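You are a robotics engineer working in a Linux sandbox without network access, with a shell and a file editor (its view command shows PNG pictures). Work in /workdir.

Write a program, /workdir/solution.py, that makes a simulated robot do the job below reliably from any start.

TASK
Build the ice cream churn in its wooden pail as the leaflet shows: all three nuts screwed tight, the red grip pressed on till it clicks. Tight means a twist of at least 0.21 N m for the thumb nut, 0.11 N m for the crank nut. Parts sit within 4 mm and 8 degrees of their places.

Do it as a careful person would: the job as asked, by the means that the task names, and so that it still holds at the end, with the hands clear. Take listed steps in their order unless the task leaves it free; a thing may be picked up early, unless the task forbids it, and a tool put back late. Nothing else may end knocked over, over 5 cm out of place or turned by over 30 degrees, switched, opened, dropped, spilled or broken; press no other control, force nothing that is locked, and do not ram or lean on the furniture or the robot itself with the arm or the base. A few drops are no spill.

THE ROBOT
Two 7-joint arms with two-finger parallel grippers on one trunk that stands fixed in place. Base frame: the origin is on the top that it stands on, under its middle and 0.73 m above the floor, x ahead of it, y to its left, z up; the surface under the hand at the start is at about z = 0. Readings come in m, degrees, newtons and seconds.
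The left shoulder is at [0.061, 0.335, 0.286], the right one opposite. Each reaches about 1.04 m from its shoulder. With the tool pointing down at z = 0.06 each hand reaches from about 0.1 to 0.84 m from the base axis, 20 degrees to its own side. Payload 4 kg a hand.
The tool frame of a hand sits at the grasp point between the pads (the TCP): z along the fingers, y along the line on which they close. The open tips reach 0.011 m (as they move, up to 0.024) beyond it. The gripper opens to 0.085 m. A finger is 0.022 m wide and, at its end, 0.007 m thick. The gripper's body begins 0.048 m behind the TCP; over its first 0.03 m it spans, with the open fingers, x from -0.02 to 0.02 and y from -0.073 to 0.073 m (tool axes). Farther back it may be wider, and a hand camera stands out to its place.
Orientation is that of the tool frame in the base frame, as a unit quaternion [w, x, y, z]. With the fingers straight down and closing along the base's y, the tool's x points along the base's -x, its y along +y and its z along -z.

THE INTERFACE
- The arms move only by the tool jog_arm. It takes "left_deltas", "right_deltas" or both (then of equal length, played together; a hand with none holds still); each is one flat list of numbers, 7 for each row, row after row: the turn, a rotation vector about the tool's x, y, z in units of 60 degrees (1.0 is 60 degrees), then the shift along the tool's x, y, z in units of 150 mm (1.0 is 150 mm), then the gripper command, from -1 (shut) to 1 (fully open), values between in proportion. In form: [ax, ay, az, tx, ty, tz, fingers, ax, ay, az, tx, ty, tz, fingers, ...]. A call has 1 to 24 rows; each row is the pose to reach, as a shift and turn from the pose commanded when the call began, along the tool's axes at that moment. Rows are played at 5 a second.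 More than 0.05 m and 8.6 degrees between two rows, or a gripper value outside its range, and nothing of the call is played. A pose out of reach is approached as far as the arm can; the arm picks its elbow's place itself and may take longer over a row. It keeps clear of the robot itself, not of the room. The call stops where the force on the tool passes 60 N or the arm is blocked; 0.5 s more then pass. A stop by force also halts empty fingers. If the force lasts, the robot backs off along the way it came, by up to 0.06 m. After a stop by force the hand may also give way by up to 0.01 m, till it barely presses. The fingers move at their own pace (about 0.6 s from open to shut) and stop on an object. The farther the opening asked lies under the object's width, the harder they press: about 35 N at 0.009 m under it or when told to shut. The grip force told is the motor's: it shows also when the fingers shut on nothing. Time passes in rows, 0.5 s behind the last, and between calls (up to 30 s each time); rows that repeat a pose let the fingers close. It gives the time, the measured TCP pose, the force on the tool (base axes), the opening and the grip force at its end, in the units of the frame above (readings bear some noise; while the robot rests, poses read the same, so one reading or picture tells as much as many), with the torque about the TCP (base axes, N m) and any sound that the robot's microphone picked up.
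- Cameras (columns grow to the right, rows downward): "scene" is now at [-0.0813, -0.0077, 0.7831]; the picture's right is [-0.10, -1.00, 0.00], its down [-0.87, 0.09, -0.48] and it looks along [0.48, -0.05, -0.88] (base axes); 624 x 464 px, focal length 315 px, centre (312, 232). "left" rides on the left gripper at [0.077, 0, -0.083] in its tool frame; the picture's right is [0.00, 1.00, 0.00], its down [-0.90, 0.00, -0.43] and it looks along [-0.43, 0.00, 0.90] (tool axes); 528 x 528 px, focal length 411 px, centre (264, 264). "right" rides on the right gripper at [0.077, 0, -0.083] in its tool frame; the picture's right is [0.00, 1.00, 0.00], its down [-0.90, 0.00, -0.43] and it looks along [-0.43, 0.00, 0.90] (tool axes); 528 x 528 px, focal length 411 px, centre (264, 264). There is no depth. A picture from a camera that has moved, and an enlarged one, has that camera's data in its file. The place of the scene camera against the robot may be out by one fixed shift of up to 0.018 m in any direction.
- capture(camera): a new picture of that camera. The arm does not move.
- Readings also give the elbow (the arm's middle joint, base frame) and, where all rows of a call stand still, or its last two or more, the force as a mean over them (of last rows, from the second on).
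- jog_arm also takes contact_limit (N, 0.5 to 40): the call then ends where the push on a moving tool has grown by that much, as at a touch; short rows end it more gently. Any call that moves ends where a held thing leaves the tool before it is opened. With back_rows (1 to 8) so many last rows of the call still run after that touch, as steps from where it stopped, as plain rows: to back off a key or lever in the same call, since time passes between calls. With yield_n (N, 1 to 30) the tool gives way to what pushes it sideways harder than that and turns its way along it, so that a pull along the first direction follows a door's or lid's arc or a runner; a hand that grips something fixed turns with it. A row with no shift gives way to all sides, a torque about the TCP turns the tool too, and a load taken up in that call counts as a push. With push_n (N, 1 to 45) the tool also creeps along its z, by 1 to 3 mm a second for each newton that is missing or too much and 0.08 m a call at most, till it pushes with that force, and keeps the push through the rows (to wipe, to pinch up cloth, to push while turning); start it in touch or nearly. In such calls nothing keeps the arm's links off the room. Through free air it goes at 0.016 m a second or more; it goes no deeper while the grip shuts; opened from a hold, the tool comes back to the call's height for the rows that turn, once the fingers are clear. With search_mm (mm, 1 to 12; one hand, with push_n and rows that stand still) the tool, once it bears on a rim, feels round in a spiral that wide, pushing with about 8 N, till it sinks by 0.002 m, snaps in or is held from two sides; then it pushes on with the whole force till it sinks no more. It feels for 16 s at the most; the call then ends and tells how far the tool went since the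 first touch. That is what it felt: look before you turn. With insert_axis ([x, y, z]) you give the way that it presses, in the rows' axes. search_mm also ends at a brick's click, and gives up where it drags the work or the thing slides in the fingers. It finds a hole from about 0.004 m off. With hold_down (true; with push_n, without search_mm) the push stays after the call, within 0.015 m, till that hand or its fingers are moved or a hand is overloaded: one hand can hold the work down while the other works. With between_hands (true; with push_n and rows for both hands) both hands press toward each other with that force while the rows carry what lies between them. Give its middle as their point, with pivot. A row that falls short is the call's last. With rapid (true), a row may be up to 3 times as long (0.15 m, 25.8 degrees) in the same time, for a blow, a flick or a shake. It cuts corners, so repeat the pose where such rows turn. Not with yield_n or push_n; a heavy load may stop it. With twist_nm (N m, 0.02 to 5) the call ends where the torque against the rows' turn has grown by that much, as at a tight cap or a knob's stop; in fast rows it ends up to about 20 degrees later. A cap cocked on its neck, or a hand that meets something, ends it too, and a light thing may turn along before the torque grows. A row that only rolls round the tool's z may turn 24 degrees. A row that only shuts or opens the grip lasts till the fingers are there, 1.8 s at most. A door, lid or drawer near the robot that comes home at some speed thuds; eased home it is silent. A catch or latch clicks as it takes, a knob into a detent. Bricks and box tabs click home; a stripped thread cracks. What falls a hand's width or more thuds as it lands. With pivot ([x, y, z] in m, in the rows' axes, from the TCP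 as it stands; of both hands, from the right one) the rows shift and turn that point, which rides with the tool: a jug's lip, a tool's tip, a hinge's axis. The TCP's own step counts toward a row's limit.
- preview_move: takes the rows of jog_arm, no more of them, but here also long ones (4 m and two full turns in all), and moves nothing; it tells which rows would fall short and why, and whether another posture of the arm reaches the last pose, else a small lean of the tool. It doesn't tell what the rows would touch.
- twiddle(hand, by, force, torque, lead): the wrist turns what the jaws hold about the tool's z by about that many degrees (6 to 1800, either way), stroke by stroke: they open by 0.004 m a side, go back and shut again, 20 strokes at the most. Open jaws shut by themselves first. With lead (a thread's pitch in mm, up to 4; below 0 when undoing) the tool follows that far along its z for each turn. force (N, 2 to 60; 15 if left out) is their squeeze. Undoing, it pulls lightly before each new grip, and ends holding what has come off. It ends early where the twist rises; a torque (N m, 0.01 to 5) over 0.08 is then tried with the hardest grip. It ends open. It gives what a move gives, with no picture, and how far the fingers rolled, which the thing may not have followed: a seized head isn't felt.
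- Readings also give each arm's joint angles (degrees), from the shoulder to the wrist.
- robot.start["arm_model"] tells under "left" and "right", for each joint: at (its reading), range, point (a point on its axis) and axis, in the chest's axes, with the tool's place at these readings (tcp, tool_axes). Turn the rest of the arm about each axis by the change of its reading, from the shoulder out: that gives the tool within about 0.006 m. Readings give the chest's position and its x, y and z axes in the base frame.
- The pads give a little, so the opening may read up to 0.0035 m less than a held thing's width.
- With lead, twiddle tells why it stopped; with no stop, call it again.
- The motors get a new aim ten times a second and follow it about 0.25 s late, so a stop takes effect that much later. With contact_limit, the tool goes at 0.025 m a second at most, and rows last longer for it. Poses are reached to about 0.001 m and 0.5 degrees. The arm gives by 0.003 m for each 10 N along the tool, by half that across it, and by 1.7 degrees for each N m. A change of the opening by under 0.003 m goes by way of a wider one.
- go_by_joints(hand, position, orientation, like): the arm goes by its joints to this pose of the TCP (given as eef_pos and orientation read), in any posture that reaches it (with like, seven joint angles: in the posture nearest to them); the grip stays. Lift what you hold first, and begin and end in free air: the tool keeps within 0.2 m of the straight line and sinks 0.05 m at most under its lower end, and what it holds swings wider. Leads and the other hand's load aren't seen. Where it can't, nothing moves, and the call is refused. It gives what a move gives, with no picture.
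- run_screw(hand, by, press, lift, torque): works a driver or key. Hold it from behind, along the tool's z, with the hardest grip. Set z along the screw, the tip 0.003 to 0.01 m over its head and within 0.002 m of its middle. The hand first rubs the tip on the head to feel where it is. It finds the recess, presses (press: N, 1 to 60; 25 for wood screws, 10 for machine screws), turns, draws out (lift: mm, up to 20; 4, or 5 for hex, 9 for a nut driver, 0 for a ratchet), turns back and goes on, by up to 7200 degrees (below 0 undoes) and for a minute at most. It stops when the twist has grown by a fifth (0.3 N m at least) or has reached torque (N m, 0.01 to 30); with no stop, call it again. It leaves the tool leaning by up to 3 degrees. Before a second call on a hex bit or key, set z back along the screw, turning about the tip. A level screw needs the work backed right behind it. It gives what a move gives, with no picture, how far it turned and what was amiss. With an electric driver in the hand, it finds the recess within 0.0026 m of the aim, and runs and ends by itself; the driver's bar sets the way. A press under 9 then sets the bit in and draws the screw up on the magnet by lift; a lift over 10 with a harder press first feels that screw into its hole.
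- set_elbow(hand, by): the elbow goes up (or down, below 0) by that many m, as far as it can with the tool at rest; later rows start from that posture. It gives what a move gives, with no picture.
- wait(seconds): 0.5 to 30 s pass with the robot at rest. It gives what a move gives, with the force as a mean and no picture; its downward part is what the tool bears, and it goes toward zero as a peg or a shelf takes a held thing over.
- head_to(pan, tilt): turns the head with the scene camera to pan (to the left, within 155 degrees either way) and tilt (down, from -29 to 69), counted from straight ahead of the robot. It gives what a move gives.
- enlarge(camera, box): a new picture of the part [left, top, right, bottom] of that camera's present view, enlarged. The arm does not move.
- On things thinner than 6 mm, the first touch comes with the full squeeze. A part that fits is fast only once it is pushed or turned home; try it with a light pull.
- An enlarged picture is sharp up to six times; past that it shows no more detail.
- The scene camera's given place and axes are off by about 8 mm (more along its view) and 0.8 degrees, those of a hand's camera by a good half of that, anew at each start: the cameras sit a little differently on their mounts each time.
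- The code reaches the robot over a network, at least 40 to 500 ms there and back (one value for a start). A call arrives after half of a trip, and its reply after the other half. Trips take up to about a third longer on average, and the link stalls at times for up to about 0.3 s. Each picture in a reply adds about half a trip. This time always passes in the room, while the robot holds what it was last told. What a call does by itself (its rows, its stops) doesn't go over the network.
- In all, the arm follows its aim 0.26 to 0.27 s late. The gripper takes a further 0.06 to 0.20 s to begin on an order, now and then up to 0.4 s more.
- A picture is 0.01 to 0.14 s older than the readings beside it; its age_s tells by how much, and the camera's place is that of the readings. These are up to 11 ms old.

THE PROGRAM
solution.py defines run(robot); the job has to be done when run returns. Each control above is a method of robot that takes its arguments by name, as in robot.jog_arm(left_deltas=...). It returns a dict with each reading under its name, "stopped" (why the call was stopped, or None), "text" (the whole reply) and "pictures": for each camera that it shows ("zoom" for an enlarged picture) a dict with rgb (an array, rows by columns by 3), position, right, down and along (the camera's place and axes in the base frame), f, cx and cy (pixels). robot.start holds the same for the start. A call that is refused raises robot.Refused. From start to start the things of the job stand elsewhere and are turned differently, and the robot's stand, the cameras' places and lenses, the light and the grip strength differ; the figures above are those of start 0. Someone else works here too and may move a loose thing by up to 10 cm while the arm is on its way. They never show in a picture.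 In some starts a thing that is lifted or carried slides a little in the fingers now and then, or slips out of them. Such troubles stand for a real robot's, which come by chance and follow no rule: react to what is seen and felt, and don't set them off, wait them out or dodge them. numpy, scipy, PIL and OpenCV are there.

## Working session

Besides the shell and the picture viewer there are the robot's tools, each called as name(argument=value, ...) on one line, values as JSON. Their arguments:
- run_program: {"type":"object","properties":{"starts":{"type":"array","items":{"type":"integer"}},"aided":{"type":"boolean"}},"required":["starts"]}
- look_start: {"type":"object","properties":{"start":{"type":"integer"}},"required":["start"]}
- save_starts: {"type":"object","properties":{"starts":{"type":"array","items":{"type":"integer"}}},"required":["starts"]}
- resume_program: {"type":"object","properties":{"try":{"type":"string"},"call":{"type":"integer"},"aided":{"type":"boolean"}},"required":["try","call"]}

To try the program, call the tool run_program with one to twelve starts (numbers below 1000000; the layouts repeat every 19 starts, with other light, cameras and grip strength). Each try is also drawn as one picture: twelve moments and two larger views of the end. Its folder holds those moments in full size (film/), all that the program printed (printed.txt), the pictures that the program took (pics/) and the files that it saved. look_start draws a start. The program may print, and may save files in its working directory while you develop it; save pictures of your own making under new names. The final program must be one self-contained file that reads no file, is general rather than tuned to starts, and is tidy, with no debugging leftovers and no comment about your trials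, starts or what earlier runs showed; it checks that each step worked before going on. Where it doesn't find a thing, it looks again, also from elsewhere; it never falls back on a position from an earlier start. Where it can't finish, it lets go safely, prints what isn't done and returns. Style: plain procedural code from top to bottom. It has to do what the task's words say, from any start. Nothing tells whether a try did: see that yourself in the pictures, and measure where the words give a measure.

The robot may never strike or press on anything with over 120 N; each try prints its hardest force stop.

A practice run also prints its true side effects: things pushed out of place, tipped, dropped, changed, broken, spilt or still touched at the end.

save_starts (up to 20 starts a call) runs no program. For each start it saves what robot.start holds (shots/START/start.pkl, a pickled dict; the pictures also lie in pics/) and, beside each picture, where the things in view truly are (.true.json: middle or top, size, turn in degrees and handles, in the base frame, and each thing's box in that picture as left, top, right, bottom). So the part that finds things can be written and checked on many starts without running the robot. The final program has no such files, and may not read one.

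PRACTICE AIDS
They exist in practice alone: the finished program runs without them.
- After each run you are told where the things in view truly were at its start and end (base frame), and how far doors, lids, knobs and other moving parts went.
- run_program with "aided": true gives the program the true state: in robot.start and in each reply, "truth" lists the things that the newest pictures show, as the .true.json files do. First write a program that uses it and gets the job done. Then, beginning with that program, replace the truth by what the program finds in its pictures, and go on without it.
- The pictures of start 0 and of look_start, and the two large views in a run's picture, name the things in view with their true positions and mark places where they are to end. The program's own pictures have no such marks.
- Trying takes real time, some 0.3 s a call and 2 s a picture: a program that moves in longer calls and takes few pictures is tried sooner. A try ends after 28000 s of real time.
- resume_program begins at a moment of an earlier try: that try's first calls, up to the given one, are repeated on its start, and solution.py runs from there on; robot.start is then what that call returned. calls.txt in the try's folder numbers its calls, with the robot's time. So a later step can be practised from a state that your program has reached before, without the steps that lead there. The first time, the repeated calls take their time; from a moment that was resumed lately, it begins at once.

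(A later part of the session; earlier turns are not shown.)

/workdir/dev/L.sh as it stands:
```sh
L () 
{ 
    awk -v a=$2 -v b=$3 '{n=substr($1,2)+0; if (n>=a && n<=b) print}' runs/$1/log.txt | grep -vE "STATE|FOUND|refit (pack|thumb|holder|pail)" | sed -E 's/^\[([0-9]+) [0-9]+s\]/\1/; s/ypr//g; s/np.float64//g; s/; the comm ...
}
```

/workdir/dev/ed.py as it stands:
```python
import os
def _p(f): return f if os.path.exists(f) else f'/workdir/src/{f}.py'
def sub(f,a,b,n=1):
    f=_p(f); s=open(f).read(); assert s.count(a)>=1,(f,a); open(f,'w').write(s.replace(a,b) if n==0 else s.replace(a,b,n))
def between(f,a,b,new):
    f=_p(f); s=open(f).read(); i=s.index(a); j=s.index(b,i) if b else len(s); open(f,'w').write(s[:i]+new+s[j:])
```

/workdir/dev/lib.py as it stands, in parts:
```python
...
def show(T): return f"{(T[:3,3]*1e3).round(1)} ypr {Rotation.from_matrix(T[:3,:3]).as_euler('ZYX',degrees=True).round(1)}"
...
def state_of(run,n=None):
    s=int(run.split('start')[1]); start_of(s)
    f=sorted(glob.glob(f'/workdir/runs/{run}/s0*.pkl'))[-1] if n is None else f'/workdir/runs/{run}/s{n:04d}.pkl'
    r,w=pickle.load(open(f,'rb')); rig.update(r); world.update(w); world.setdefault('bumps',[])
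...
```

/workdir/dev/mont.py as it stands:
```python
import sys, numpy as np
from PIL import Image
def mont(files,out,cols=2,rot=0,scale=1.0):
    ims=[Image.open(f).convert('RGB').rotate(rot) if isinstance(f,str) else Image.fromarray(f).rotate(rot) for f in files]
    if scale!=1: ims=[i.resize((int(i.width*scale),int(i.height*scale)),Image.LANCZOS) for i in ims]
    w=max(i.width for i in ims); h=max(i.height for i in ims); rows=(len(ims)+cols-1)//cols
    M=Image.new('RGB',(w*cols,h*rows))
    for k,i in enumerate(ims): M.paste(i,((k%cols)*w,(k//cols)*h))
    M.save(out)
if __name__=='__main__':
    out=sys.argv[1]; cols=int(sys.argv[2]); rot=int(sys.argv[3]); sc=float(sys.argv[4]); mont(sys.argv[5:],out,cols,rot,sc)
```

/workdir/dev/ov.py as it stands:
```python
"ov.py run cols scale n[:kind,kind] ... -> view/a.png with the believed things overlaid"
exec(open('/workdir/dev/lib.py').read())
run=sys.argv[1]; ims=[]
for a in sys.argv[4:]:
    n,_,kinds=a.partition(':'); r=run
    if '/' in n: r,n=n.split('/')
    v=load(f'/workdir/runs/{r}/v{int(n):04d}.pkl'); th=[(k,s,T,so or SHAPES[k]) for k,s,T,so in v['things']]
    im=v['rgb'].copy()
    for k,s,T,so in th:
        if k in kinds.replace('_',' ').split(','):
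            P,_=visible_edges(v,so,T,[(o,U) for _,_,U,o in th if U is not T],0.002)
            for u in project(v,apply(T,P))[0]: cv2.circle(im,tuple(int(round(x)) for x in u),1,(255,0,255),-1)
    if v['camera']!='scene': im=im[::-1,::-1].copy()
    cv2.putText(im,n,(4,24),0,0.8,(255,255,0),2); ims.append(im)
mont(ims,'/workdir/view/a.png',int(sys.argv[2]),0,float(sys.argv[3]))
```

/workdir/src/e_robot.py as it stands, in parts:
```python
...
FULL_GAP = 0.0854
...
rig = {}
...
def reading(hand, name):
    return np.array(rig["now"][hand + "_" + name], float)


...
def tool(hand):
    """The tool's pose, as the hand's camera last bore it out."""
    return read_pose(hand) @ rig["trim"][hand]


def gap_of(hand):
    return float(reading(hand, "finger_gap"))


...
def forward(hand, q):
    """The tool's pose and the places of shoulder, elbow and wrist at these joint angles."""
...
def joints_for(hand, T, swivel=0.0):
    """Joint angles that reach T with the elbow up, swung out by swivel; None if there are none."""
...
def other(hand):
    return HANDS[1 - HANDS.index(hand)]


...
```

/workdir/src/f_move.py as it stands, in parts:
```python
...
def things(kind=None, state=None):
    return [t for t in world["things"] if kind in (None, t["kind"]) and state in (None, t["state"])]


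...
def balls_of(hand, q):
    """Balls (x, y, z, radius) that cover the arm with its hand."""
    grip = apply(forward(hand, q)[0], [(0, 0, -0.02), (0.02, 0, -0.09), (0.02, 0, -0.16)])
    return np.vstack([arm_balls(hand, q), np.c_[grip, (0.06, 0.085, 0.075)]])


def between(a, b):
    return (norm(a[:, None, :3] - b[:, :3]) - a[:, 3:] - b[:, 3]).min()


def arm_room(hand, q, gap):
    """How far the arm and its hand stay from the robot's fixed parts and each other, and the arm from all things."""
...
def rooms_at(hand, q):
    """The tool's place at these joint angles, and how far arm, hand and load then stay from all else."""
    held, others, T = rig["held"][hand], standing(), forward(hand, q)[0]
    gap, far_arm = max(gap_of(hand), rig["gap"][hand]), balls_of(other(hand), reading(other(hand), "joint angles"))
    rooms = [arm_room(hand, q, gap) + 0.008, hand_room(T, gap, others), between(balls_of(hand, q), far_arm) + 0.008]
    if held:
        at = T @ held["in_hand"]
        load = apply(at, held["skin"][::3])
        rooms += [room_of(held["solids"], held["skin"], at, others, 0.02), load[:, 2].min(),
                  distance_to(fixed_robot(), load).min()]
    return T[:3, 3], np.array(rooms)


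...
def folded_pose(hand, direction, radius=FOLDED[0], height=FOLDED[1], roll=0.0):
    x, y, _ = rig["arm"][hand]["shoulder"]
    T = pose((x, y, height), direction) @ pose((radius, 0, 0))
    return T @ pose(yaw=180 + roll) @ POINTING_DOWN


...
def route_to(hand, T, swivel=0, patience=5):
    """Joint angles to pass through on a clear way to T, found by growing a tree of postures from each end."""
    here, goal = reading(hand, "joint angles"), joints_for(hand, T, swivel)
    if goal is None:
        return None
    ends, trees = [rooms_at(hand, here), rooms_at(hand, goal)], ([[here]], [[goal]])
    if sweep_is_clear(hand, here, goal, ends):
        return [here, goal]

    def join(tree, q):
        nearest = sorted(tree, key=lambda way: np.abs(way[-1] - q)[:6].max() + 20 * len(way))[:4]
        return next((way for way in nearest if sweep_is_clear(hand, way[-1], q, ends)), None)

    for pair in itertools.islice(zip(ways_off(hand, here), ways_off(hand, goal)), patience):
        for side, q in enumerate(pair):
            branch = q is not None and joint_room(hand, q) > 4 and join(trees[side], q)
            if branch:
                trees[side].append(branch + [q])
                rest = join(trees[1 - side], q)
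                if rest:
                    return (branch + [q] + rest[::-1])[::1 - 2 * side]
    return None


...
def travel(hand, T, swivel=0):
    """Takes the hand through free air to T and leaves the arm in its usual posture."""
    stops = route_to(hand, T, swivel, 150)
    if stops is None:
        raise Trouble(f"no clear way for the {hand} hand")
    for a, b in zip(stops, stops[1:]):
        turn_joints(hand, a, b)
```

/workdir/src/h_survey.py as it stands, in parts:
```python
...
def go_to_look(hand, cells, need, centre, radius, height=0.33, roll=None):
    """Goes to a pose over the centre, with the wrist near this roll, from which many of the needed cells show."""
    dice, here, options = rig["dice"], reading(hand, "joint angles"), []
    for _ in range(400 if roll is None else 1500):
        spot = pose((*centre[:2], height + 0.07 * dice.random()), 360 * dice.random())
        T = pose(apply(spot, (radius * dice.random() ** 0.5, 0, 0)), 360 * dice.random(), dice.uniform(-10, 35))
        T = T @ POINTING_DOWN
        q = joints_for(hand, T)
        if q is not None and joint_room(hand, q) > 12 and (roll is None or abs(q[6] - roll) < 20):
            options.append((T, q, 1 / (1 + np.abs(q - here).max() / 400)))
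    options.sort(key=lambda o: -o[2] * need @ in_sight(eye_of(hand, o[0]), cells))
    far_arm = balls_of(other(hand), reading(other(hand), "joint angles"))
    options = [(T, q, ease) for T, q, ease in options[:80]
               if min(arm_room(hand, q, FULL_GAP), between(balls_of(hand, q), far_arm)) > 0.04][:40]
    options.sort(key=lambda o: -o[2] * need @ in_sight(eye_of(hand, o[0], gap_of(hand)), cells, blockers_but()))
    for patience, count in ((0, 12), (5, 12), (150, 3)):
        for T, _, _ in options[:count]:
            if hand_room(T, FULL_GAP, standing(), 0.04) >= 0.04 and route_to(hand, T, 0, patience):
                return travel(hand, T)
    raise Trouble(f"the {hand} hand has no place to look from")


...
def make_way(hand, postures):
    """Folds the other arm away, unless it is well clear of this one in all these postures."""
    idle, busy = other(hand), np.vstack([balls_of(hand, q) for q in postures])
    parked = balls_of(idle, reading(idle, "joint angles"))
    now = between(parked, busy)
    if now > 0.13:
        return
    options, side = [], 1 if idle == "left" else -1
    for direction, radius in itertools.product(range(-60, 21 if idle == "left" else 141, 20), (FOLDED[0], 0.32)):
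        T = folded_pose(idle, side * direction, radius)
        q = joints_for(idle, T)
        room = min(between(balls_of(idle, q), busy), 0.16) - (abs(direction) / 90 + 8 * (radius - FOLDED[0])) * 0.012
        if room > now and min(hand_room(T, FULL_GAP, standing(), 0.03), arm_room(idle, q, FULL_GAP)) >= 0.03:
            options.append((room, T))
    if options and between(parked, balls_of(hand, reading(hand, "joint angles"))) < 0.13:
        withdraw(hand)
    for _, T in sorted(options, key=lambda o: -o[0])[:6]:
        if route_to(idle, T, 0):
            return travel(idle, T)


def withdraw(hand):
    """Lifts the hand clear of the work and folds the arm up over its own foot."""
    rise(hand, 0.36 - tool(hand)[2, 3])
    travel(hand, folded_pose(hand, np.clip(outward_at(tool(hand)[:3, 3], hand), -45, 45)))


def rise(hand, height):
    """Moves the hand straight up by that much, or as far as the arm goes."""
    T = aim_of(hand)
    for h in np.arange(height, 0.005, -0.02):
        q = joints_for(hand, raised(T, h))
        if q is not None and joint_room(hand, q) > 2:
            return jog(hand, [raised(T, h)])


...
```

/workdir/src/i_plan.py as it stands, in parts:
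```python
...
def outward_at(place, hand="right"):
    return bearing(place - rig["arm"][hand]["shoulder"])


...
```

```bash
cd /workdir; . dev/L.sh; L 041_start121 40 200 210 | head -90; ls runs/041_start121/s0*
```

```text
45 in hand v 45 [0.2 0. 0.6] [ 0. 0. -0.] 0.76
47 in hand v 47 [ 0.2 -0. 0.4] [0. 0. 0.] 0.79
48 < jog_arm {'contact_limit': 6} stopped in row 22 (right hand): the force on the tool changed by as much as was asked
48 lower 102 ends [ 3.6 -0.6 10.9] F [ 0.9 -0.2 0.8] True
48 short 10.9
50 in hand v 50 [ 0. -0. 0.3] [-0. 4.6 0. ] 0.9
50 SLID
51 < jog_arm {'contact_limit': 6} stopped in row 8 (right hand): the force on the tool changed by as much as was asked
51 lower 102 ends [-1.5 -1.4 75.8] F [ 0.3 -0.4 1.8] True
51 short 75.8
53 in hand v 53 [-0. -0. -0.1] [-0. 0. -0.] 0.97
54 < jog_arm {'contact_limit': 6} stopped in row 9 (right hand): the force on the tool changed by as much as was asked
54 lower 102 ends [ 0.4 0.5 75.5] F [-0.2 0.6 -0.7] True
55 < jog_arm {'push_n': 6, 'search_mm': 3, 'insert_axis': [0.7570473113991698, 0.0015980230850103025, 0.6533581059614303]} the right tool went since the first touch: [0.0025, 0.0001, -0.0569]
55 short 17.7
57 in hand v 57 [-0.1 -0. -3. ] [0. 0. 0.] 0.94
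57 SLID
58 < jog_arm {'contact_limit': 6} stopped in row 9 (right hand): the force on the tool changed by as much as was asked
58 lower 102 ends [ 0.2 -0.7 72.2] F [ 0.6 -0.3 -0.7] True
59 < jog_arm {'push_n': 6, 'search_mm': 3, 'insert_axis': [0.7586217696571297, -0.002397526800605537, 0.6515268701040081]} the right tool went since the first touch: [0.0031, 0.0003, -0.0611]
59 short 10.4
60 TROUBLE the pack does not go in
61 swing v 61 0.74 0.81 10
66 swing v 66 0.84 0.84 7
66 SWUNG 7
68 swing v 68 0.84 0.85 1
69 in hand v 69 [-0.1 -0. 0.1] [-0. 0. 0.] 0.94
71 < jog_arm {'contact_limit': 4} stopped in row 21 (right hand): the force on the tool changed by as much as was asked
71 lower 39 ends [0.8 1.3 4.3] F [ 0.1 -0.5 0.2] True
82 refit lid v 78 [-0.04 -0.17] 0.0 sup 0.95 seen 1.0
82 refit bridge v 78 [-0.26 -0.03] -0.0 sup 1.0 seen 0.84
82 refit can v 78 [ 0.12 -0.25] 0.0 sup 0.86 seen 1.0
82 refit dasher v 80 [ 0.26 -0.17] -0.2 sup 0.89 seen 0.84
82 refit grip v 78 [ 0.5 -0.48] 0.0 sup 0.84 seen 0.77
82 PLAN pack right 7.4 at [ 263.8 -683.7 0. ] [156.4 0. 0. ] grasp [ 0. 15.4 88.4] [-90. -45. 0.] to [ 164.4 -399.6 12. ] [-90.2 0. 0. ] (70, 80, 0, 0, 0.2) (54, 186, 3, 0, 1.8)
85 refit bridge v 85 [0.33 0.08] 0.1 sup 0.94 seen 0.72
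86 lower 80 ends [-0.1 1.1 0.2] F [ 0. -0.5 -0.7] False
88 closed gap 45.9 force 42.0 [ 0.1 -0.7 1.2] [-1.1 -0.1 -1.2]
92 in hand v 92 [0.1 0. 1. ] [-0. 0. 0.] 0.7
94 in hand v 94 [ 0. -0. 0.9] [-0. 0. -0.] 0.95
95 lower 102 ends [-0. -1.1 -0.3] F [-0.1 1.7 -0.7] False
95 short -0.3
98 seated v 98 [ 0. -0. 0.] [-0. 0. 0.] 0.0
98 TROUBLE the pack is not where it was
106 refit bridge v 102 [0.1 0.11] -0.1 sup 0.99 seen 0.9
106 refit can v 104 [-0.03 0. ] 0.0 sup 0.84 seen 0.56
106 refit grip v 102 [0.29 0.47] 0.0 sup 0.88 seen 0.89
106 hint pack 0.86 [ 164.6 -399.6 12. ] [-92.5 0. 0. ]
112 close pack v 108 0.94 [ 164.7 -399.7 12. ] [90. 0. 0.]
112 PLAN pack right 12.9 at [ 395.7 -411.4 0. ] [148.4 0. 0. ] grasp [ 0. 10.9 91.9] [-90. -30. 0.] to [ 196.9 -344. 12. ] [-150. 0. 0.] (70, 115, 0, 0, 0.0) (54, 194, 15, 0, 8.6)
115 refit dasher v 115 [-0.62 -0.34] 0.5 sup 0.94 seen 0.75
116 lower 115 ends [ 0.4 1.4 -0.1] F [ 0. 0. -0.3] False
118 closed gap 46.7 force 41.7 [ 1.5 0.4 -0.6] [-0.7 0. -0.4]
119 < jog_arm {} stopped in row 7 (right hand): the held thing left the tool
119 TROUBLE the pack is not properly between the fingers
127 refit bridge v 123 [ 0.11 -0.15] 0.1 sup 0.97 seen 1.0
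127 refit dasher v 123 [-0.16 0.01] 0.3 sup 0.88 seen 0.8
127 hint pack 0.92 [ 391.4 -420.8 1.6] [-30.5 0.2 25.9]
133 close pack v 129 0.91 [ 391.9 -420.1 2.8] [-31.2 0.5 26.5]
133 PLAN pack right 4.0 at [ 391.9 -420.1 2.8] [-31.2 0.5 26.5] grasp [-0. -0. 94.8] [90. -0. 0.] to [ 380. -668. 0.] [30. 0. 0.] (70, 117, 0, 0, 0.3) (54, 198, 0, 0, 0.0)
137 lower 117 ends [-0.1 1. -0.8] F [-0.1 0.1 -0.3] False
139 closed gap 46.5 force 42.0 [-0.7 0.5 0.3] [ 0.5 -0.2 0.1]
141 swing v 141 0.86 0.87 0
143 swing v 143 0.9 0.91 1
144 in hand v 144 [ 0.4 -0. 0. ] [-0. 0. 0.] 0.93
146 lower 39 ends [-1.6 -0. 1.7] F [-0.3 0.2 2.1] False
149 PLAN pack right 13.3 at [ 378.8 -668.6 -0. ] [32.3 0. 0. ] grasp [ -0. -10.9 91.9] [ 90. -30. 0.] to [ 196.8 -344. 12. ] [30. 0. 0.] (70, 80, 0, 0, 0.6) (54, 194, 15, 0, 8.6)
152 refit bridge v 152 [0.17 0.57] 0.0 sup 1.0 seen 0.89
153 lower 80 ends [-0.4 1.4 0.5] F [ 0.4 0. -0.8] False
155 closed gap 46.2 force 41.9 [1.5 0.5 0.9] [1.1 0.1 0.7]
158 in hand v 158 [ 0.1 0. -0.6] [0. 0. 0.] 0.69
160 in hand v 160 [ 0.7 0. -0.6] [-0. 0. -0.] 0.94
161 lower 90 ends [-0.1 -0.4 0.2] F [-0.1 0.7 -0.6] False
161 short 0.2
164 seated v 164 [ 0.3 -0.2 0.2] [-1.7 0.1 -0.2] 0.99
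164 PLAN pack left 18.5 at [ 267.2 -185.6 0. ] [81.2 0. 0. ] grasp [ 0. 10.9 91.9] [90. 30. -0.] to [ 197.9 -456.2 12. ] [-29.6 0. 0. ] (70, 80, 0, 0, 0.0) (54, 163, 14, 0, 8.4)
175 mount left [-2.9 -0.2 1.29] [ 0.137 -0.28 0.164] 4100 0.00025
175 mount change left [0.29 0.63 0.56] [ 0.04 -0.022 0.024] 32 0.94
178 refit dasher v 178 [0.06 0.14] -0.0 sup 0.9 seen 0.92
178 refit bush v 178 [-0.11 0.47] 0.0 sup 0.97 seen 1.0
179 lower 80 ends [-1.1 0.2 -0.3] F [ 0.2 0. -0.4] False
181 closed gap 45.8 force 41.4 [1.7 0.7 0.3] [-1. 0.1 0.3]
185 in hand v 185 [-0.6 -0. 1.8] [0. 0. 0.] 0.97
187 in hand v 187 [-0.6 -0. 2. ] [-0. 0. -0.] 0.99
188 lower 91 ends [-1.2 0.5 -0.9] F [ 0.7 -0.5 -1.1] False
188 short -0.9
191 seated v 191 [-0.1 -0.5 0.8] [-0.1 -0.1 -0.6] 0.98
191 PLAN pack right 4.4 at [ 363. -490.8 0. ] [83.3 0. 0. ] grasp [-6.2 0. 96.3] [ -0. -15. 0.] to [ 261.2 -343.3 12. ] [150.1 0. 0. ] (46, 112, 0, 0, 0.0) (30, 194, 11, 0, 2.8)
191 refused go_by_joints right [-40. -16. -0. 95. 0. 101. -0.] [array([-37., 1., 3., 81., 0., 98., -0.]), array([ 70., 60., -3., 23., -20., 77., 50.])] it found no way there; nothing moved
192 refused go_by_joints right [-40. -16. -0. 95. 0. 101. -0.] [array([-37., -8., 3., 88., 1., 99., -0.]), array([ 70., 60., -3., 23., -20., 77., 50.])] it found no way there; nothing moved
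runs/041_start121/s0032.pkl
runs/041_start121/s0060.pkl
runs/041_start121/s0082.pkl
runs/041_start121/s0098.pkl
runs/041_start121/s0112.pkl
runs/041_start121/s0119.pkl
runs/041_start121/s0133.pkl
runs/041_start121/s0149.pkl
runs/041_start121/s0164.pkl
runs/041_start121/s0191.pkl
runs/041_start121/s0192.pkl
runs/041_start121/s0194.pkl
```

```bash
cd /workdir; for d in runs/03[5-9]* runs/04*; do [ -f $d/log.txt ] && awk -v d=$d '/PLAN crank (right|left)/{p=1; s=$0; sub(/.*grasp/,"",s); printf "%s %s |", d, substr(s,1,42); next} p&&/ short /{printf " %s", $NF} p&&/seated v/{printf " seated %s\n", $NF; p=0} p&&/TROUBLE|PLAN/{printf " T\n"; p=0}' $d/log.txt; done | tr -s ' '; echo; grep -c refused runs/0[34]*/log.txt | grep -v ":0"
```

```text
runs/035_start57 [49.1 -0. 26.4] ypr [180. -45. 0.] to | -0.6 seated 0.89
runs/035_start62 [44.1 -0. 28. ] ypr [180. -30. 0.] to | 0.5 seated 0.92
runs/035_start68 [11.9 0. 27.7] ypr [ 0. 30. 0.] to [ 5 | -2.3 seated 0.95
runs/036_start78 [-11.9 0. 27.7] ypr [ 0. -30. 0.] | 0.4 seated 0.81
runs/036_start79 [44.1 -0. 28. ] ypr [180. -30. 0.] to | -0.8 seated 0.9
runs/036_start88 [-0. 0. 26.9] ypr [ 0. -0. 0.] to [ 3 | 0.4 seated 0.89
runs/036_start91 [49.1 -0. 26.4] ypr [180. -45. 0.] to | -3.2 seated 0.89
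runs/036_start92 [44.1 -0. 28. ] ypr [180. -30. 0.] to | 0.5 seated 0.9
runs/036_start93 [ 6.2 -0. 27.4] ypr [180. -15. 0.] to | 0.4 seated 0.94
runs/036_start94 [ 0. -0. 26.9] ypr [180. -0. 0.] to | 0.7 seated 0.95
runs/037_start86 [38.3 -0. 27.8] ypr [180. -15. 0.] to | 0.2 seated 0.94
runs/038_start71 [-0. 0. 26.9] ypr [ 0. -0. 0.] to [33 | 0.8 seated 0.87
runs/039_start77 [44.1 -0. 28. ] ypr [180. -30. 0.] to | 0.2 seated 0.89
runs/039_start80 [44.1 -0. 28. ] ypr [180. -30. 0.] to | -0.1 seated 0.91
runs/039_start82 [-0. 0. 26.9] ypr [ 0. -0. 0.] to [23 | T
runs/039_start82 [-0. 0. 26.9] ypr [ 0. -0. 0.] to [25 | T
runs/039_start82 [ 0. -0. 26.9] ypr [180. -0. 0.] to | 0.5 seated 0.89
runs/039_start84 [ 0. -0. 26.9] ypr [180. -0. 0.] to | T
runs/039_start84 [ 0. -0. 26.9] ypr [180. -0. 0.] to | 0.8 seated 0.92
runs/039_start99 [44.1 -0. 28. ] ypr [180. -30. 0.] to | 0.4 seated 0.89
runs/040_start100 [11.9 -0. 27.7] ypr [180. -30. 0.] to | T
runs/040_start105 [38.3 -0. 27.8] ypr [180. -15. 0.] to | T
runs/040_start107 [-0. 0. 26.9] ypr [ 0. -0. 0.] to [ 3 | T
runs/040_start109 [-0. 0. 26.9] ypr [ 0. -0. 0.] to [ 4 | T
runs/040_start110 [49.1 -0. 26.4] ypr [180. -45. 0.] to |runs/040_start110 [ 62. -17.9 24.2] ypr [ -90. -75. -180 | T
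runs/040_start98 [44.1 -0. 28. ] ypr [180. -30. 0.] to |runs/040_start98 [62. 16.8 45.4] ypr [90. 45. -0.] to [50 | T
runs/041_start114 [49.1 -0. 26.4] ypr [180. -45. 0.] to | -0.3 seated 0.9
runs/041_start118 [44.1 -0. 28. ] ypr [180. -30. 0.] to | 2.7 seated 0.58
runs/041_start118 [-0. 0. 24.4] ypr [ 0. -0. 0.] to [19 | T
runs/041_start118 [-0. 0. 24.4] ypr [ 0. -0. 0.] to [19 | T
runs/041_start118 [ 8.6 0. 28.4] ypr [ 0. 15. 0.] to [21 | T
runs/041_start118 [-0. 0. 24.4] ypr [ 0. -0. 0.] to [19 | T
runs/041_start118 [ 47.4 0. -14.4] ypr [180. 15. 180.] | T
runs/041_start122 [ 0. -0. 26.9] ypr [180. -0. 0.] to | -0.1 seated 0.92
runs/041_start123 [ 6.2 -0. 27.4] ypr [180. -15. 0.] to | -0.1 seated 0.93
runs/041_start127 [-0. 0. 26.9] ypr [ 0. -0. 0.] to [ 5 | 0.4 seated 0.85
runs/041_start132 [ 0. -0. 26.9] ypr [180. -0. 0.] to | 0.5 seated 0.95

runs/035_start61/log.txt:2
runs/036_start86/log.txt:2
runs/037_start86/log.txt:5
runs/040_start100/log.txt:1
runs/040_start105/log.txt:1
runs/040_start106/log.txt:1
runs/040_start107/log.txt:1
runs/040_start109/log.txt:1
runs/040_start98/log.txt:1
runs/041_start114/log.txt:1
runs/041_start121/log.txt:30
```

```bash
cd /workdir; rm -f view/a.png; python3 dev/ov.py 041_start118 3 1 427:dasher 429:dasher 431:dasher 447:crank,dasher 449:crank,dasher 452:crank,dasher; grep -i -E "dasher|crank" runs/041_start118/*.txt | grep -v log.txt | head
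```

```text
runs/041_start118/printed.txt:Not finished (the crank is not where it was): crank not in place, crank nut not in place, grip not in place, crank nut not tight, grip not pressed on
```

View /workdir/view/a.png

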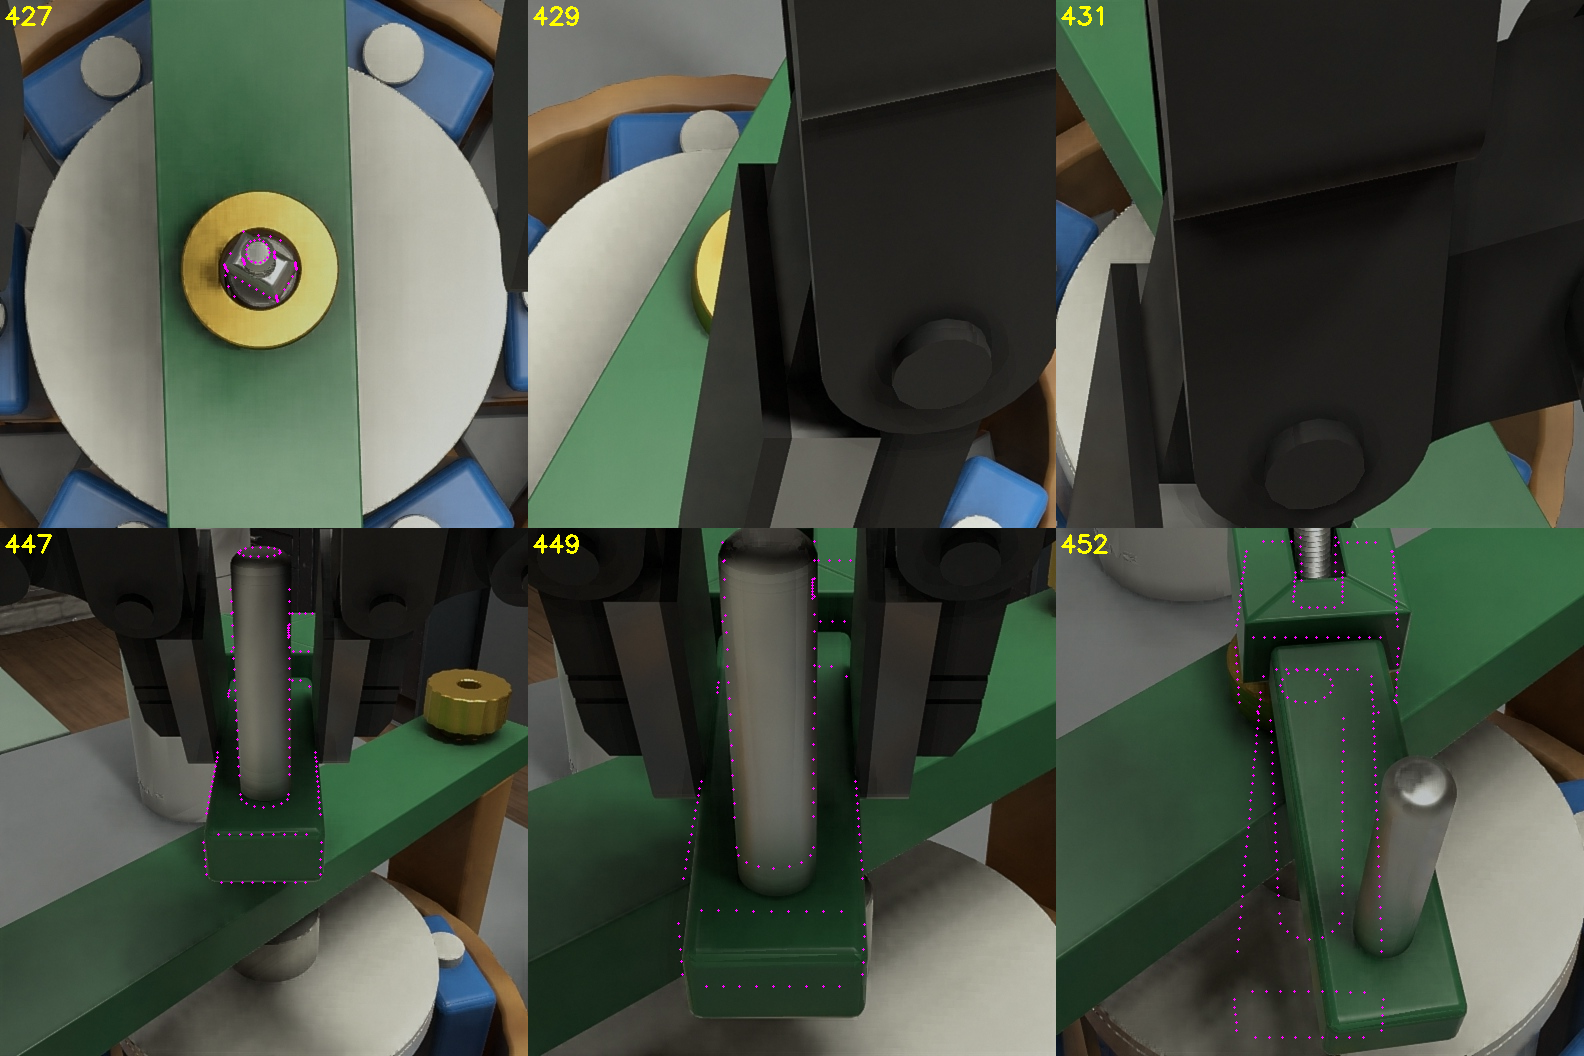

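```bash
cd /workdir; grep -h refused runs/035_start61/log.txt runs/036_start86/log.txt runs/037_start86/log.txt runs/040_start100/log.txt runs/041_start114/log.txt | cut -c1-260; cat dev/ov.py
```

```text
[352 854s] TROUBLE go_by_joints was refused: it found no way there; nothing moved
[375 904s] TROUBLE go_by_joints was refused: it found no way there; nothing moved
[217 663s] TROUBLE go_by_joints was refused: it found no way there; nothing moved
[318 1015s] TROUBLE go_by_joints was refused: it found no way there; nothing moved
[316 1009s]    refused go_by_joints left [  0. -16.   0.  95.  -0. 101.   0.] [array([ 69.,  62.,  -0.,  40.,   0.,  78., -39.]), array([-18.,   3.,   2.,  68.,  -0., 109.,   1.])] it found no way there; nothing moved
[317 1011s]    refused go_by_joints left [  0. -16.   0.  95.  -0. 101.   0.] [array([ 69.,  62.,  -0.,  40.,   0.,  78., -39.]), array([-14.,  -7.,  -3.,  82.,  -0., 105.,   1.])] it found no way there; nothing moved
[317 1011s]    refused go_by_joints left [ -5. -12.   0.  89.  -0. 103.   0.] [array([ 69.,  62.,  -0.,  40.,   0.,  78., -39.]), array([-14.,  -7.,  -3.,  82.,  -0., 105.,   1.])] it found no way there; nothing moved
[318 1013s]    refused go_by_joints left [ -5. -12.   0.  89.  -0. 103.   0.] [array([ 69.,  62.,  -0.,  40.,   0.,  78., -39.]), array([ -7.,  -9.,   0.,  85.,   0., 104.,  -0.])] it found no way there; nothing moved
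[318 1013s] TROUBLE go_by_joints was refused: it found no way there; nothing moved
[398 1115s]    refused go_by_joints right [ 92.  28.  -0. 141. -82. -55.  12.] [array([ 84.,  15.,  -3., 117., -16.,  10., -38.]), array([-15.,   1.,   5.,  81.,   0.,  98.,   0.])] it found no way there; nothing moved
[439 1191s]    refused go_by_joints right [-37.  -2.  -0.  84.   0.  98.  -0.] [array([-68.,  34.,   3., 135., -14.,  56.,  -2.]), array([-19., -16.,   1.,  95.,   0., 101.,  -0.])] it found no way there; nothing moved
"ov.py run cols scale n[:kind,kind] ... -> view/a.png with the believed things overlaid"
exec(open('/workdir/dev/lib.py').read())
run=sys.argv[1]; ims=[]
for a in sys.argv[4:]:
    n,_,kinds=a.partition(':'); r=run
    if '/' in n: r,n=n.split('/')
    v=load(f'/workdir/runs/{r}/v{int(n):04d}.pkl'); th=[(k,s,T,so or SHAPES[k]) for k,s,T,so in v['things']]
    im=v['rgb'].copy()
    for k,s,T,so in th:
        if k in kinds.replace('_',' ').split(','):
            P,_=visible_edges(v,so,T,[(o,U) for _,_,U,o in th if U is not T],0.002)
            for u in project(v,apply(T,P))[0]: cv2.circle(im,tuple(int(round(x)) for x in u),1,(255,0,255),-1)
    if v['camera']!='scene': im=im[::-1,::-1].copy()
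    cv2.putText(im,n,(4,24),0,0.8,(255,255,0),2); ims.append(im)
mont(ims,'/workdir/view/a.png',int(sys.argv[2]),0,float(sys.argv[3]))
```

```bash
cd /workdir; for d in runs/03[5-9]* runs/04*; do [ -f $d/log.txt ] && grep -B1 -A1 "turn dasher" $d/log.txt | grep -B2 -A0 "refit dasher" | grep -E "turn dasher" | awk -v d=$d '{printf "%s v%s %s; ", d, $(NF-1), $NF}'; done; echo; cat src/d_fit.py src/c_geom.py
```

```text
runs/035_start57 v473 0; runs/035_start62 v430 0; runs/035_start68 v592 0; runs/036_start78 v445 0; runs/036_start79 v449 0; runs/036_start88 v428 0; runs/036_start91 v551 3; runs/036_start92 v422 0; runs/036_start93 v419 0; runs/036_start94 v571 0; runs/037_start86 v609 0; runs/038_start71 v574 0; runs/039_start77 v465 0; runs/039_start80 v435 0; runs/039_start82 v432 0; runs/039_start82 v474 0; runs/039_start82 v509 0; runs/039_start84 v501 0; runs/039_start84 v528 0; runs/039_start99 v496 0; runs/041_start114 v427 0; runs/041_start118 v427 -12; runs/041_start118 v483 0; runs/041_start118 v506 0; runs/041_start118 v529 0; runs/041_start118 v551 -81; runs/041_start118 v574 0; runs/041_start122 v411 0; runs/041_start123 v437 0; runs/041_start127 v447 0; runs/041_start132 v479 0; 
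# ---------------------------------------------------------------- fitting a shape to the edges in pictures

CLEAR_EDGE = 0.02


def project(view, points):
    """Pixel places and depths of points; a pixel's middle is at a whole number."""
    p = (np.asarray(points, float) - view["pose"][:3, 3]) @ view["pose"][:3, :3]
    depth = np.maximum(p[..., 2], 1e-3)
    return p[..., :2] / depth[..., None] * view["f"] + view["centre"], p[..., 2]


def rays_of(view, pixels):
    p = (np.asarray(pixels, float) - view["centre"]) / view["f"]
    return np.concatenate([p, np.ones(p.shape[:-1] + (1,))], axis=-1) @ view["pose"][:3, :3].T


def on_level(view, pixels, height):
    """Where the rays through the pixels meet a level plane."""
    eye, ray = view["pose"][:3, 3], rays_of(view, pixels)
    return eye + ray * ((height - eye[2]) / np.minimum(ray[..., 2:], -1e-3))


def in_frame(view, pixels, border=2):
    h, w = view["rgb"].shape[:2]
    return (pixels >= border).all(-1) & (pixels[..., 0] < w - 1 - border) & (pixels[..., 1] < h - 1 - border)


def sample(image, pixels):
    flat = np.ascontiguousarray(pixels, np.float32).reshape(-1, 2)
    padded = np.pad(flat, ((0, 1024 - len(flat) % 1024), (0, 0))).reshape(-1, 1024, 2)
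    out = cv2.remap(image, padded, None, cv2.INTER_LINEAR, borderMode=cv2.BORDER_REPLICATE)
    return out.reshape((-1,) + image.shape[2:])[:len(flat)].reshape(pixels.shape[:-1] + image.shape[2:])


def smooth(view, blur):
    """The picture with its dark tones lifted, blurred by about that many pixels."""
    blur = float(min((0.7, 1.2, 2.0, 3.5, 6.0), key=lambda b: abs(np.log(b / blur))))
    if blur not in view["cache"]:
        view["cache"][blur] = cv2.GaussianBlur(np.sqrt(view["rgb"].astype(np.float32) / 255 + 0.02), (0, 0), blur)
    return view["cache"][blur], blur


def unhidden(view, points, blockers):
    """Which points are in the picture and behind neither the fingers nor one of the blockers."""
    pixels, depth = project(view, points)
    keep = in_frame(view, pixels) & (depth > 0.02)
    for solids, T in list(blockers) + view["fingers"]:
        if keep.any():
            back = inverse(T)
            keep[keep] = ~hidden_by(solids, apply(back, points[keep]), apply(back, view["pose"][:3, 3]), 0.0005)
    return keep


def visible_edges(view, solids, T, blockers, spacing, along=None):
    """Edge points in the shape's own frame that this view can see, and their directions; with along, only that way."""
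    eye = apply(inverse(T), view["pose"][:3, 3])
    points, tangents = edges_of(solids, eye, spacing)
    keep = ~hidden_by(solids, points, eye) & unhidden(view, apply(T, points), blockers)
    if along is not None:
        keep &= np.abs(tangents @ T[:3, :3].T @ along) > 0.6
    return points[keep], tangents[keep]


def edge_normals(view, T, points, tangents):
    pixels, depth = project(view, apply(T, points))
    along = project(view, apply(T, points + 1e-4 * tangents))[0] - pixels
    along /= np.maximum(norm(along), 1e-9)[:, None]
    return pixels, np.c_[-along[:, 1], along[:, 0]], depth / view["f"]


def find_edges(view, pixels, normals, reach):
    """The nearest clear edge across each point, within reach pixels: its offset and its strength."""
    image, blur = smooth(view, max(reach / 6, 0.4 * view["zoom"], 0.7))
    step = max(0.5, reach / 12)
    count = int(np.ceil(reach / step)) + 1
    offsets = np.arange(-count - 1, count + 2) * step
    across = pixels[:, None] + offsets[None, :, None] * normals[:, None]
    along = np.c_[normals[:, 1], -normals[:, 0]][:, None] * 1.5 * blur
    profile = sum(sample(image, across + k * along) for k in (-1, 0, 1)) / 3
    slope = norm(profile[:, 2:] - profile[:, :-2]) / (2 * step) * (blur + 0.5)
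    inner, offsets = slope[:, 1:-1], offsets[2:-2]
    peaks = np.where((inner >= slope[:, :-2]) & (inner > slope[:, 2:]), inner, 0)
    best = np.argmax(np.sqrt(peaks) * np.exp(-(offsets / reach) ** 2), axis=1)
    rows = np.arange(len(pixels))
    a, b, c = slope[rows, best], slope[rows, best + 1], slope[rows, best + 2]
    return offsets[best] + step * np.clip(0.5 * (a - c) / np.minimum(a - 2 * b + c, -1e-9), -1, 1), peaks[rows, best]


def edge_misses(view, T, points, tangents, reach):
    """For each edge point: how far off the picture's edge is, the spread allowed, its weight, and the way across."""
    pixels, normals, size = edge_normals(view, T, points, tangents)
    span = max(reach / np.median(size), 1.5)
    offset, strength = find_edges(view, pixels, normals, span)
    across = np.c_[normals, -(normals * (pixels - view["centre"])).sum(1) / view["f"]] @ view["pose"][:3, :3].T
    return np.c_[offset * size, 0.4 * span * size, np.minimum(strength / CLEAR_EDGE, 1) ** 2], across


def slopes_in(frame, places, across):
    """How the places move across their edges for a shift along and a turn about each axis of the frame."""
    local = across @ frame[:3, :3]
    return np.c_[local, np.cross(apply(inverse(frame), places), local)]


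def robust_step(slopes, misses, spread, moved):
    """The change that best removes the misses, paying no heed to stray edges; and the share that it suits."""
    miss, scale, weight = misses.T
    change = np.zeros(len(spread))
    for k in range(8):
        w = weight / scale ** 2 / (1 + ((miss - slopes @ change) / scale / (3 if k < 2 else 1)) ** 2) ** 2 / 4
        change = np.linalg.solve(slopes.T @ (slopes * w[:, None]) + np.diag(spread ** -2.0),
                                 slopes.T @ (w * miss) - moved / spread ** 2)
    return change, float(np.mean(np.sqrt(weight) * (np.abs(miss - slopes @ change) < 2 * scale)))


def fit(views, solids, T, free, reaches, blockers=(), spacing=0.002, frame=None, along=None):
    """Moves the shape till its edges lie on those in the pictures.

    free gives the expected error of T along and about the axes of frame, or the shape's own (0 where it is known).
    Returns the pose and the share of the visible edge points that an edge in the picture bears out.
    """
    axes = np.flatnonzero(free)
    frame = T if frame is None else frame
    offset, moved, support = inverse(frame) @ T, np.zeros(6), 0.0
    for reach in reaches:
        seen = [(view, *visible_edges(view, solids, T, blockers, spacing, along)) for view in views]
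        seen = [entry for entry in seen if len(entry[1]) >= 6]
        if not seen:
            return T, 0.0
        for _ in range(2):
            found = [edge_misses(view, T, points, tangents, reach) for view, points, tangents in seen]
            misses, across = (np.vstack(column) for column in zip(*found))
            slopes = slopes_in(frame @ twist(moved), apply(T, np.vstack([points for _, points, _ in seen])), across)
            change, support = robust_step(slopes[:, axes], misses, np.array(free, float)[axes], moved[axes])
            moved[axes] += change
            T = frame @ twist(moved) @ offset
    return T, support


# ---------------------------------------------------------------- solids: edges, hiding, distance


def edges_of(solids, eye, spacing):
    """Points on the creases and outlines of the solids as seen from eye, with their directions."""
    points, tangents = [np.zeros((0, 3))], [np.zeros((0, 3))]

    def line(a, b):
        a, b = np.array(a, float), np.array(b, float)
        n = int(norm(b - a) / spacing) + 1
        points.append(a + np.outer(0.08 + 0.84 * (np.arange(n) + 0.5) / n, b - a))
        tangents.append(np.tile((b - a) / norm(b - a), (n, 1)))

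    def circle(x, y, r, z):
        a = np.linspace(0, 2 * np.pi, 4 * max(4, int(1.6 * r / spacing)), endpoint=False)
        points.append(np.c_[x + r * np.cos(a), y + r * np.sin(a), z + 0 * a])
        tangents.append(np.c_[-np.sin(a), np.cos(a), 0 * a])

    for s in solids:
        x, y, z0, z1, show = s["x"], s["y"], s["z0"], s["z1"], s["show"]
        if s["kind"] == "box":
            corners = [(x + i * s["a"], y + j * s["b"]) for i, j in ((1, 1), (-1, 1), (-1, -1), (1, -1))]
            for p, q in zip(corners, corners[1:] + corners[:1]):
                for letter, a, b in (("t", (*p, z1), (*q, z1)), ("b", (*p, z0), (*q, z0)), ("s", (*p, z0), (*p, z1))):
                    if letter in show:
                        line(a, b)
            continue
        for letter, r, z in (("t", s["top"], z1), ("b", s["r"], z0), ("h", s["bore"], z1), ("l", s["bore"], z0)):
            if letter in show:
                circle(x, y, r, z)
        away = np.hypot(eye[0] - x, eye[1] - y)
        r_eye = s["r"] + (s["top"] - s["r"]) * (eye[2] - z0) / max(z1 - z0, 1e-9)
        if "s" in show and away > abs(r_eye):
            for side in (-1, 1):
                a = np.arctan2(eye[1] - y, eye[0] - x) + side * np.arccos(r_eye / away)
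                line((x + s["r"] * np.cos(a), y + s["r"] * np.sin(a), z0),
                     (x + s["top"] * np.cos(a), y + s["top"] * np.sin(a), z1))
    return np.vstack(points), np.vstack(tangents)


def corners_of(s):
    """Points whose hull is the solid."""
    if s["kind"] == "box":
        return np.array([(s["x"] + i * s["a"], s["y"] + j * s["b"], z)
                         for i in (-1, 1) for j in (-1, 1) for z in (s["z0"], s["z1"])])
    return np.array([(s["x"] + r * np.cos(a), s["y"] + r * np.sin(a), z)
                     for a in np.arange(40) * np.pi / 20 for r, z in ((s["r"], s["z0"]), (s["top"], s["z1"]))])


def hidden_by(solids, points, eye, grow=-0.0002):
    """Which of the points have one of the solids between them and the eye."""
    ray = eye - points
    ray = np.where(np.abs(ray) < 1e-9, 1e-9, ray)
    hidden = np.zeros(len(points), bool)

    def slab(axis, low, high):
        a, b = (low - grow - points[:, axis]) / ray[:, axis], (high + grow - points[:, axis]) / ray[:, axis]
        return np.minimum(a, b), np.maximum(a, b)

    def column(x, y, r):
        px, py = points[:, 0] - x, points[:, 1] - y
        a = ray[:, 0] ** 2 + ray[:, 1] ** 2
        b = (px * ray[:, 0] + py * ray[:, 1]) / a
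        root = np.sqrt(np.maximum(b * b - (px * px + py * py - r * r) / a, 0))
        return -b - root, -b + root

    for s in solids:
        if s["z1"] == s["z0"]:
            continue
        if s["kind"] == "box":
            spans = [slab(0, s["x"] - s["a"], s["x"] + s["a"]), slab(1, s["y"] - s["b"], s["y"] + s["b"])]
        else:
            spans = [column(s["x"], s["y"], min(s["r"], s["top"]) + grow)]
        spans.append(slab(2, s["z0"], s["z1"]))
        enter = np.maximum(np.max([span[0] for span in spans], axis=0), 0)
        leave = np.minimum(np.min([span[1] for span in spans], axis=0), 1)
        through = leave > enter + 1e-7
        if s.get("bore"):
            a, b = column(s["x"], s["y"], s["bore"] - grow)
            through &= (enter < a) | (leave > b)
        hidden |= through
    return hidden


def distance_to(solids, points):
    """How far each point is from the nearest solid; below zero inside one."""
    best = np.full(len(points), np.inf)
    for s in solids:
        dx, dy = np.abs(points[:, 0] - s["x"]), np.abs(points[:, 1] - s["y"])
        dz = np.maximum(s["z0"] - points[:, 2], points[:, 2] - s["z1"])
        if s["kind"] == "box":
            d = np.array([dx - s["a"], dy - s["b"], dz])
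        else:
            r = np.hypot(dx, dy)
            d = np.array([np.maximum(r - max(s["r"], s["top"]), s["bore"] - r if s["bore"] else -1.0), dz])
        best = np.minimum(best, np.sqrt((np.maximum(d, 0) ** 2).sum(0)) + np.minimum(d.max(0), 0))
    return best
```

```bash
cd /workdir; cat > /tmp/t.py <<'E'
exec(open('/workdir/dev/lib.py').read())
state_of('041_start121',191)
L=np.array([70,60,-3,23,-20,77,50.])
for q in ([-40,-16,0,95,0,101,0],[-37,-8,3,88,1,99,0],[-37,1,3,81,0,98,0]):
    q=np.array(q,float); print(between(balls_of('right',q),balls_of('left',L)), forward('right',q)[0][:3,3].round(3), forward('right',q)[1][1].round(3), arm_room('right',q,0.085))
print([ (t['kind'],show(t['T'])) for t in things() if t['kind'] in('wall','leaflet')])
state_of('037_start86')
R=np.array([69,62,0,40,0,78,-39.])
for q in ([0,-16,0,95,0,101,0],[-5,-12,0,89,0,103,0],[-7,-9,0,85,0,104,0]):
    q=np.array(q,float); print(between(balls_of('left',q),balls_of('right',R)), forward('left',q)[0][:3,3].round(3), forward('left',q)[1][1].round(3), arm_room('left',q,0.085), forward('right',R)[0][:3,3].round(3))
E
python3 /tmp/t.py; grep -h -A3 refused runs/041_start121/log.txt | cut -c1-200 | sed -n 1,14p
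```

```text
-0.04874665056168001 [ 0.207 -0.454  0.441] [-0.029 -0.255  0.69 ] 0.117956852270281
-0.011237858048234586 [ 0.252 -0.5    0.448] [ 0.013 -0.295  0.703] 0.17087164395426718
0.0317167946100297 [ 0.304 -0.535  0.441] [ 0.066 -0.334  0.707] 0.19824386178156794
[('leaflet', '[ 443.6 -397.     0. ] ypr [ 0. 30.  0.]'), ('wall', '[ 443.6 -397.     0. ] ypr [0. 0. 0.]')]
-0.04069894012934274 [0.253 0.33  0.441] [-0.056  0.33   0.69 ] 0.1381464117414158 [0.303 0.304 0.109]
-0.03225809920256232 [0.278 0.349 0.459] [-0.027  0.322  0.698] 0.15292870012657186 [0.303 0.304 0.109]
-0.022630840012296642 [0.298 0.359 0.468] [-0.005  0.322  0.702] 0.16402507978696612 [0.303 0.304 0.109]
[191 561s]    refused go_by_joints right [-40. -16.  -0.  95.   0. 101.  -0.] [array([-37.,   1.,   3.,  81.,   0.,  98.,  -0.]), array([ 70.,  60.,  -3.,  23., -20.,  77.,  50.])] it found no way the
[192 564s]    refused go_by_joints right [-40. -16.  -0.  95.   0. 101.  -0.] [array([-37.,  -8.,   3.,  88.,   1.,  99.,  -0.]), array([ 70.,  60.,  -3.,  23., -20.,  77.,  50.])] it found no way the
[192 564s]    refused go_by_joints right [-39. -12.   1.  92.   0. 100.  -0.] [array([-37.,  -8.,   3.,  88.,   1.,  99.,  -0.]), array([ 70.,  60.,  -3.,  23., -20.,  77.,  50.])] it found no way the
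[192 564s]    refused go_by_joints right [-39. -10.   1.  90.   0. 100.  -0.] [array([-37.,  -8.,   3.,  88.,   1.,  99.,  -0.]), array([ 70.,  60.,  -3.,  23., -20.,  77.,  50.])] it found no way the
[192 564s] TROUBLE go_by_joints was refused: it found no way there; nothing moved
[192 564s] STATE trouble
[193 566s]    refused go_by_joints right [-40. -16.  -0.  95.   0. 101.  -0.] [array([-37.,  -8.,   3.,  88.,   0., 100.,  -0.]), array([ 71.,  62.,  -3.,  17., -20.,  81.,  48.])] it found no way the
[193 566s]    refused go_by_joints right [-39. -12.   1.  92.   0. 100.  -0.] [array([-37.,  -8.,   3.,  88.,   0., 100.,  -0.]), array([ 71.,  62.,  -3.,  17., -20.,  81.,  48.])] it found no way the
[193 566s]    refused go_by_joints right [-38. -10.   2.  90.   0. 100.  -0.] [array([-37.,  -8.,   3.,  88.,   0., 100.,  -0.]), array([ 71.,  62.,  -3.,  17., -20.,  81.,  48.])] it found no way the
[194 569s]    refused go_by_joints right [-38. -10.   2.  90.   0. 100.  -0.] [array([-37.,  -9.,   3.,  89.,   1., 100.,  -0.]), array([ 71.,  62.,  -3.,  17., -20.,  81.,  48.])] it found no way the
[194 569s] TROUBLE go_by_joints was refused: it found no way there; nothing moved
[194 569s] STATE trouble
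[194 569s]    refused go_by_joints right [-40. -16.  -0.  95.   0. 101.  -0.] [array([-37.,  -9.,   3.,  89.,   1., 100.,  -0.]), array([ 71.,  62.,  -3.,  17., -20.,  81.,  48.])] it found no way the
[194 569s]    refused go_by_joints right [-39. -13.   1.  92.   0. 100.  -0.] [array([-37.,  -9.,   3.,  89.,   1., 100.,  -0.]), array([ 71.,  62.,  -3.,  17., -20.,  81.,  48.])] it found no way the
```

```bash
cd /workdir; cp -r src src_bak7; cat > /tmp/e.py <<'E'
exec(open('/workdir/dev/ed.py').read())
sub('f_move','''    ends, trees = [rooms_at(hand, here), rooms_at(hand, goal)], ([[here]], [[goal]])
''','''    ends, trees = [rooms_at(hand, here), rooms_at(hand, goal)], ([[here]], [[goal]])
''')
sub('f_move','''    if goal is None:
        return None
    ends''','''    if goal is None or between(balls_of(hand, goal), arm_now(other(hand))) < 0.01:
        return None
    ends''')
sub('f_move','''def between(a, b):''','''def arm_now(hand):
    return balls_of(hand, reading(hand, "joint angles"))


def between(a, b):''')
sub('f_move','''    gap, far_arm = max(gap_of(hand), rig["gap"][hand]), balls_of(other(hand), reading(other(hand), "joint angles"))
''','''    gap, far_arm = max(gap_of(hand), rig["gap"][hand]), arm_now(other(hand))
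''')
sub('h_survey','''    far_arm = balls_of(other(hand), reading(other(hand), "joint angles"))
    options = [(T, q, ease) for T, q, ease in options[:80]
               if min(arm_room(hand, q, FULL_GAP), between(balls_of(hand, q), far_arm)) > 0.04][:40]
''','''    options = [(T, q, ease) for T, q, ease in options[:80]
               if min(arm_room(hand, q, FULL_GAP), between(balls_of(hand, q), arm_now(other(hand)))) > 0.04][:40]
''')
sub('h_survey','''    parked = balls_of(idle, reading(idle, "joint angles"))
    now = between(parked, busy)
''','''    now = between(arm_now(idle), busy)
''')
sub('h_survey','''between(parked, balls_of(hand, reading(hand, "joint angles"))) < 0.13:''','''between(arm_now(idle), arm_now(hand)) < 0.13:''')
between('h_survey','def withdraw(hand):','def rise(','''def withdraw(hand):
    """Lifts the hand clear of the work and folds the arm up over its own foot, if the other arm leaves room there."""
    rise(hand, 0.36 - tool(hand)[2, 3])
    now, least = outward_at(tool(hand)[:3, 3], hand), min(between(arm_now(hand), arm_now(other(hand))), 0.13)
    for direction in sorted(range(-45, 46, 15), key=lambda direction: abs(direction - now)):
        T = folded_pose(hand, direction)
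        if between(balls_of(hand, joints_for(hand, T)), arm_now(other(hand))) > least and route_to(hand, T):
            return travel(hand, T)


''')
E
python3 /tmp/e.py; grep -n "look_closely\|go_to_look" src/*.py
```

```text
src/h_survey.py:20:def go_to_look(hand, cells, need, centre, radius, height=0.33, roll=None):
src/h_survey.py:49:        go_to_look(hand, cells, 0.3 ** times, centre, reach, roll=roll)
src/h_survey.py:204:def look_closely(hand, points, enlarged=True):
src/h_survey.py:208:        go_to_look(hand, points, np.ones(len(points)), centre, 0.22, max(0.24, centre[2] + 0.17), roll)
src/h_survey.py:233:    views += look_closely(hand, apply(pail["T"], pail["skin"][::20]), False)
src/j_build.py:116:            close = look_closely(hand_to_look_at(points.mean(0)), points)
src/j_build.py:405:        follow_pail(look_closely(hand, outline_of(pail)[::4], False))
src/j_build.py:514:    views = look_closely(hand_to_look_at(points[0]), points)
```

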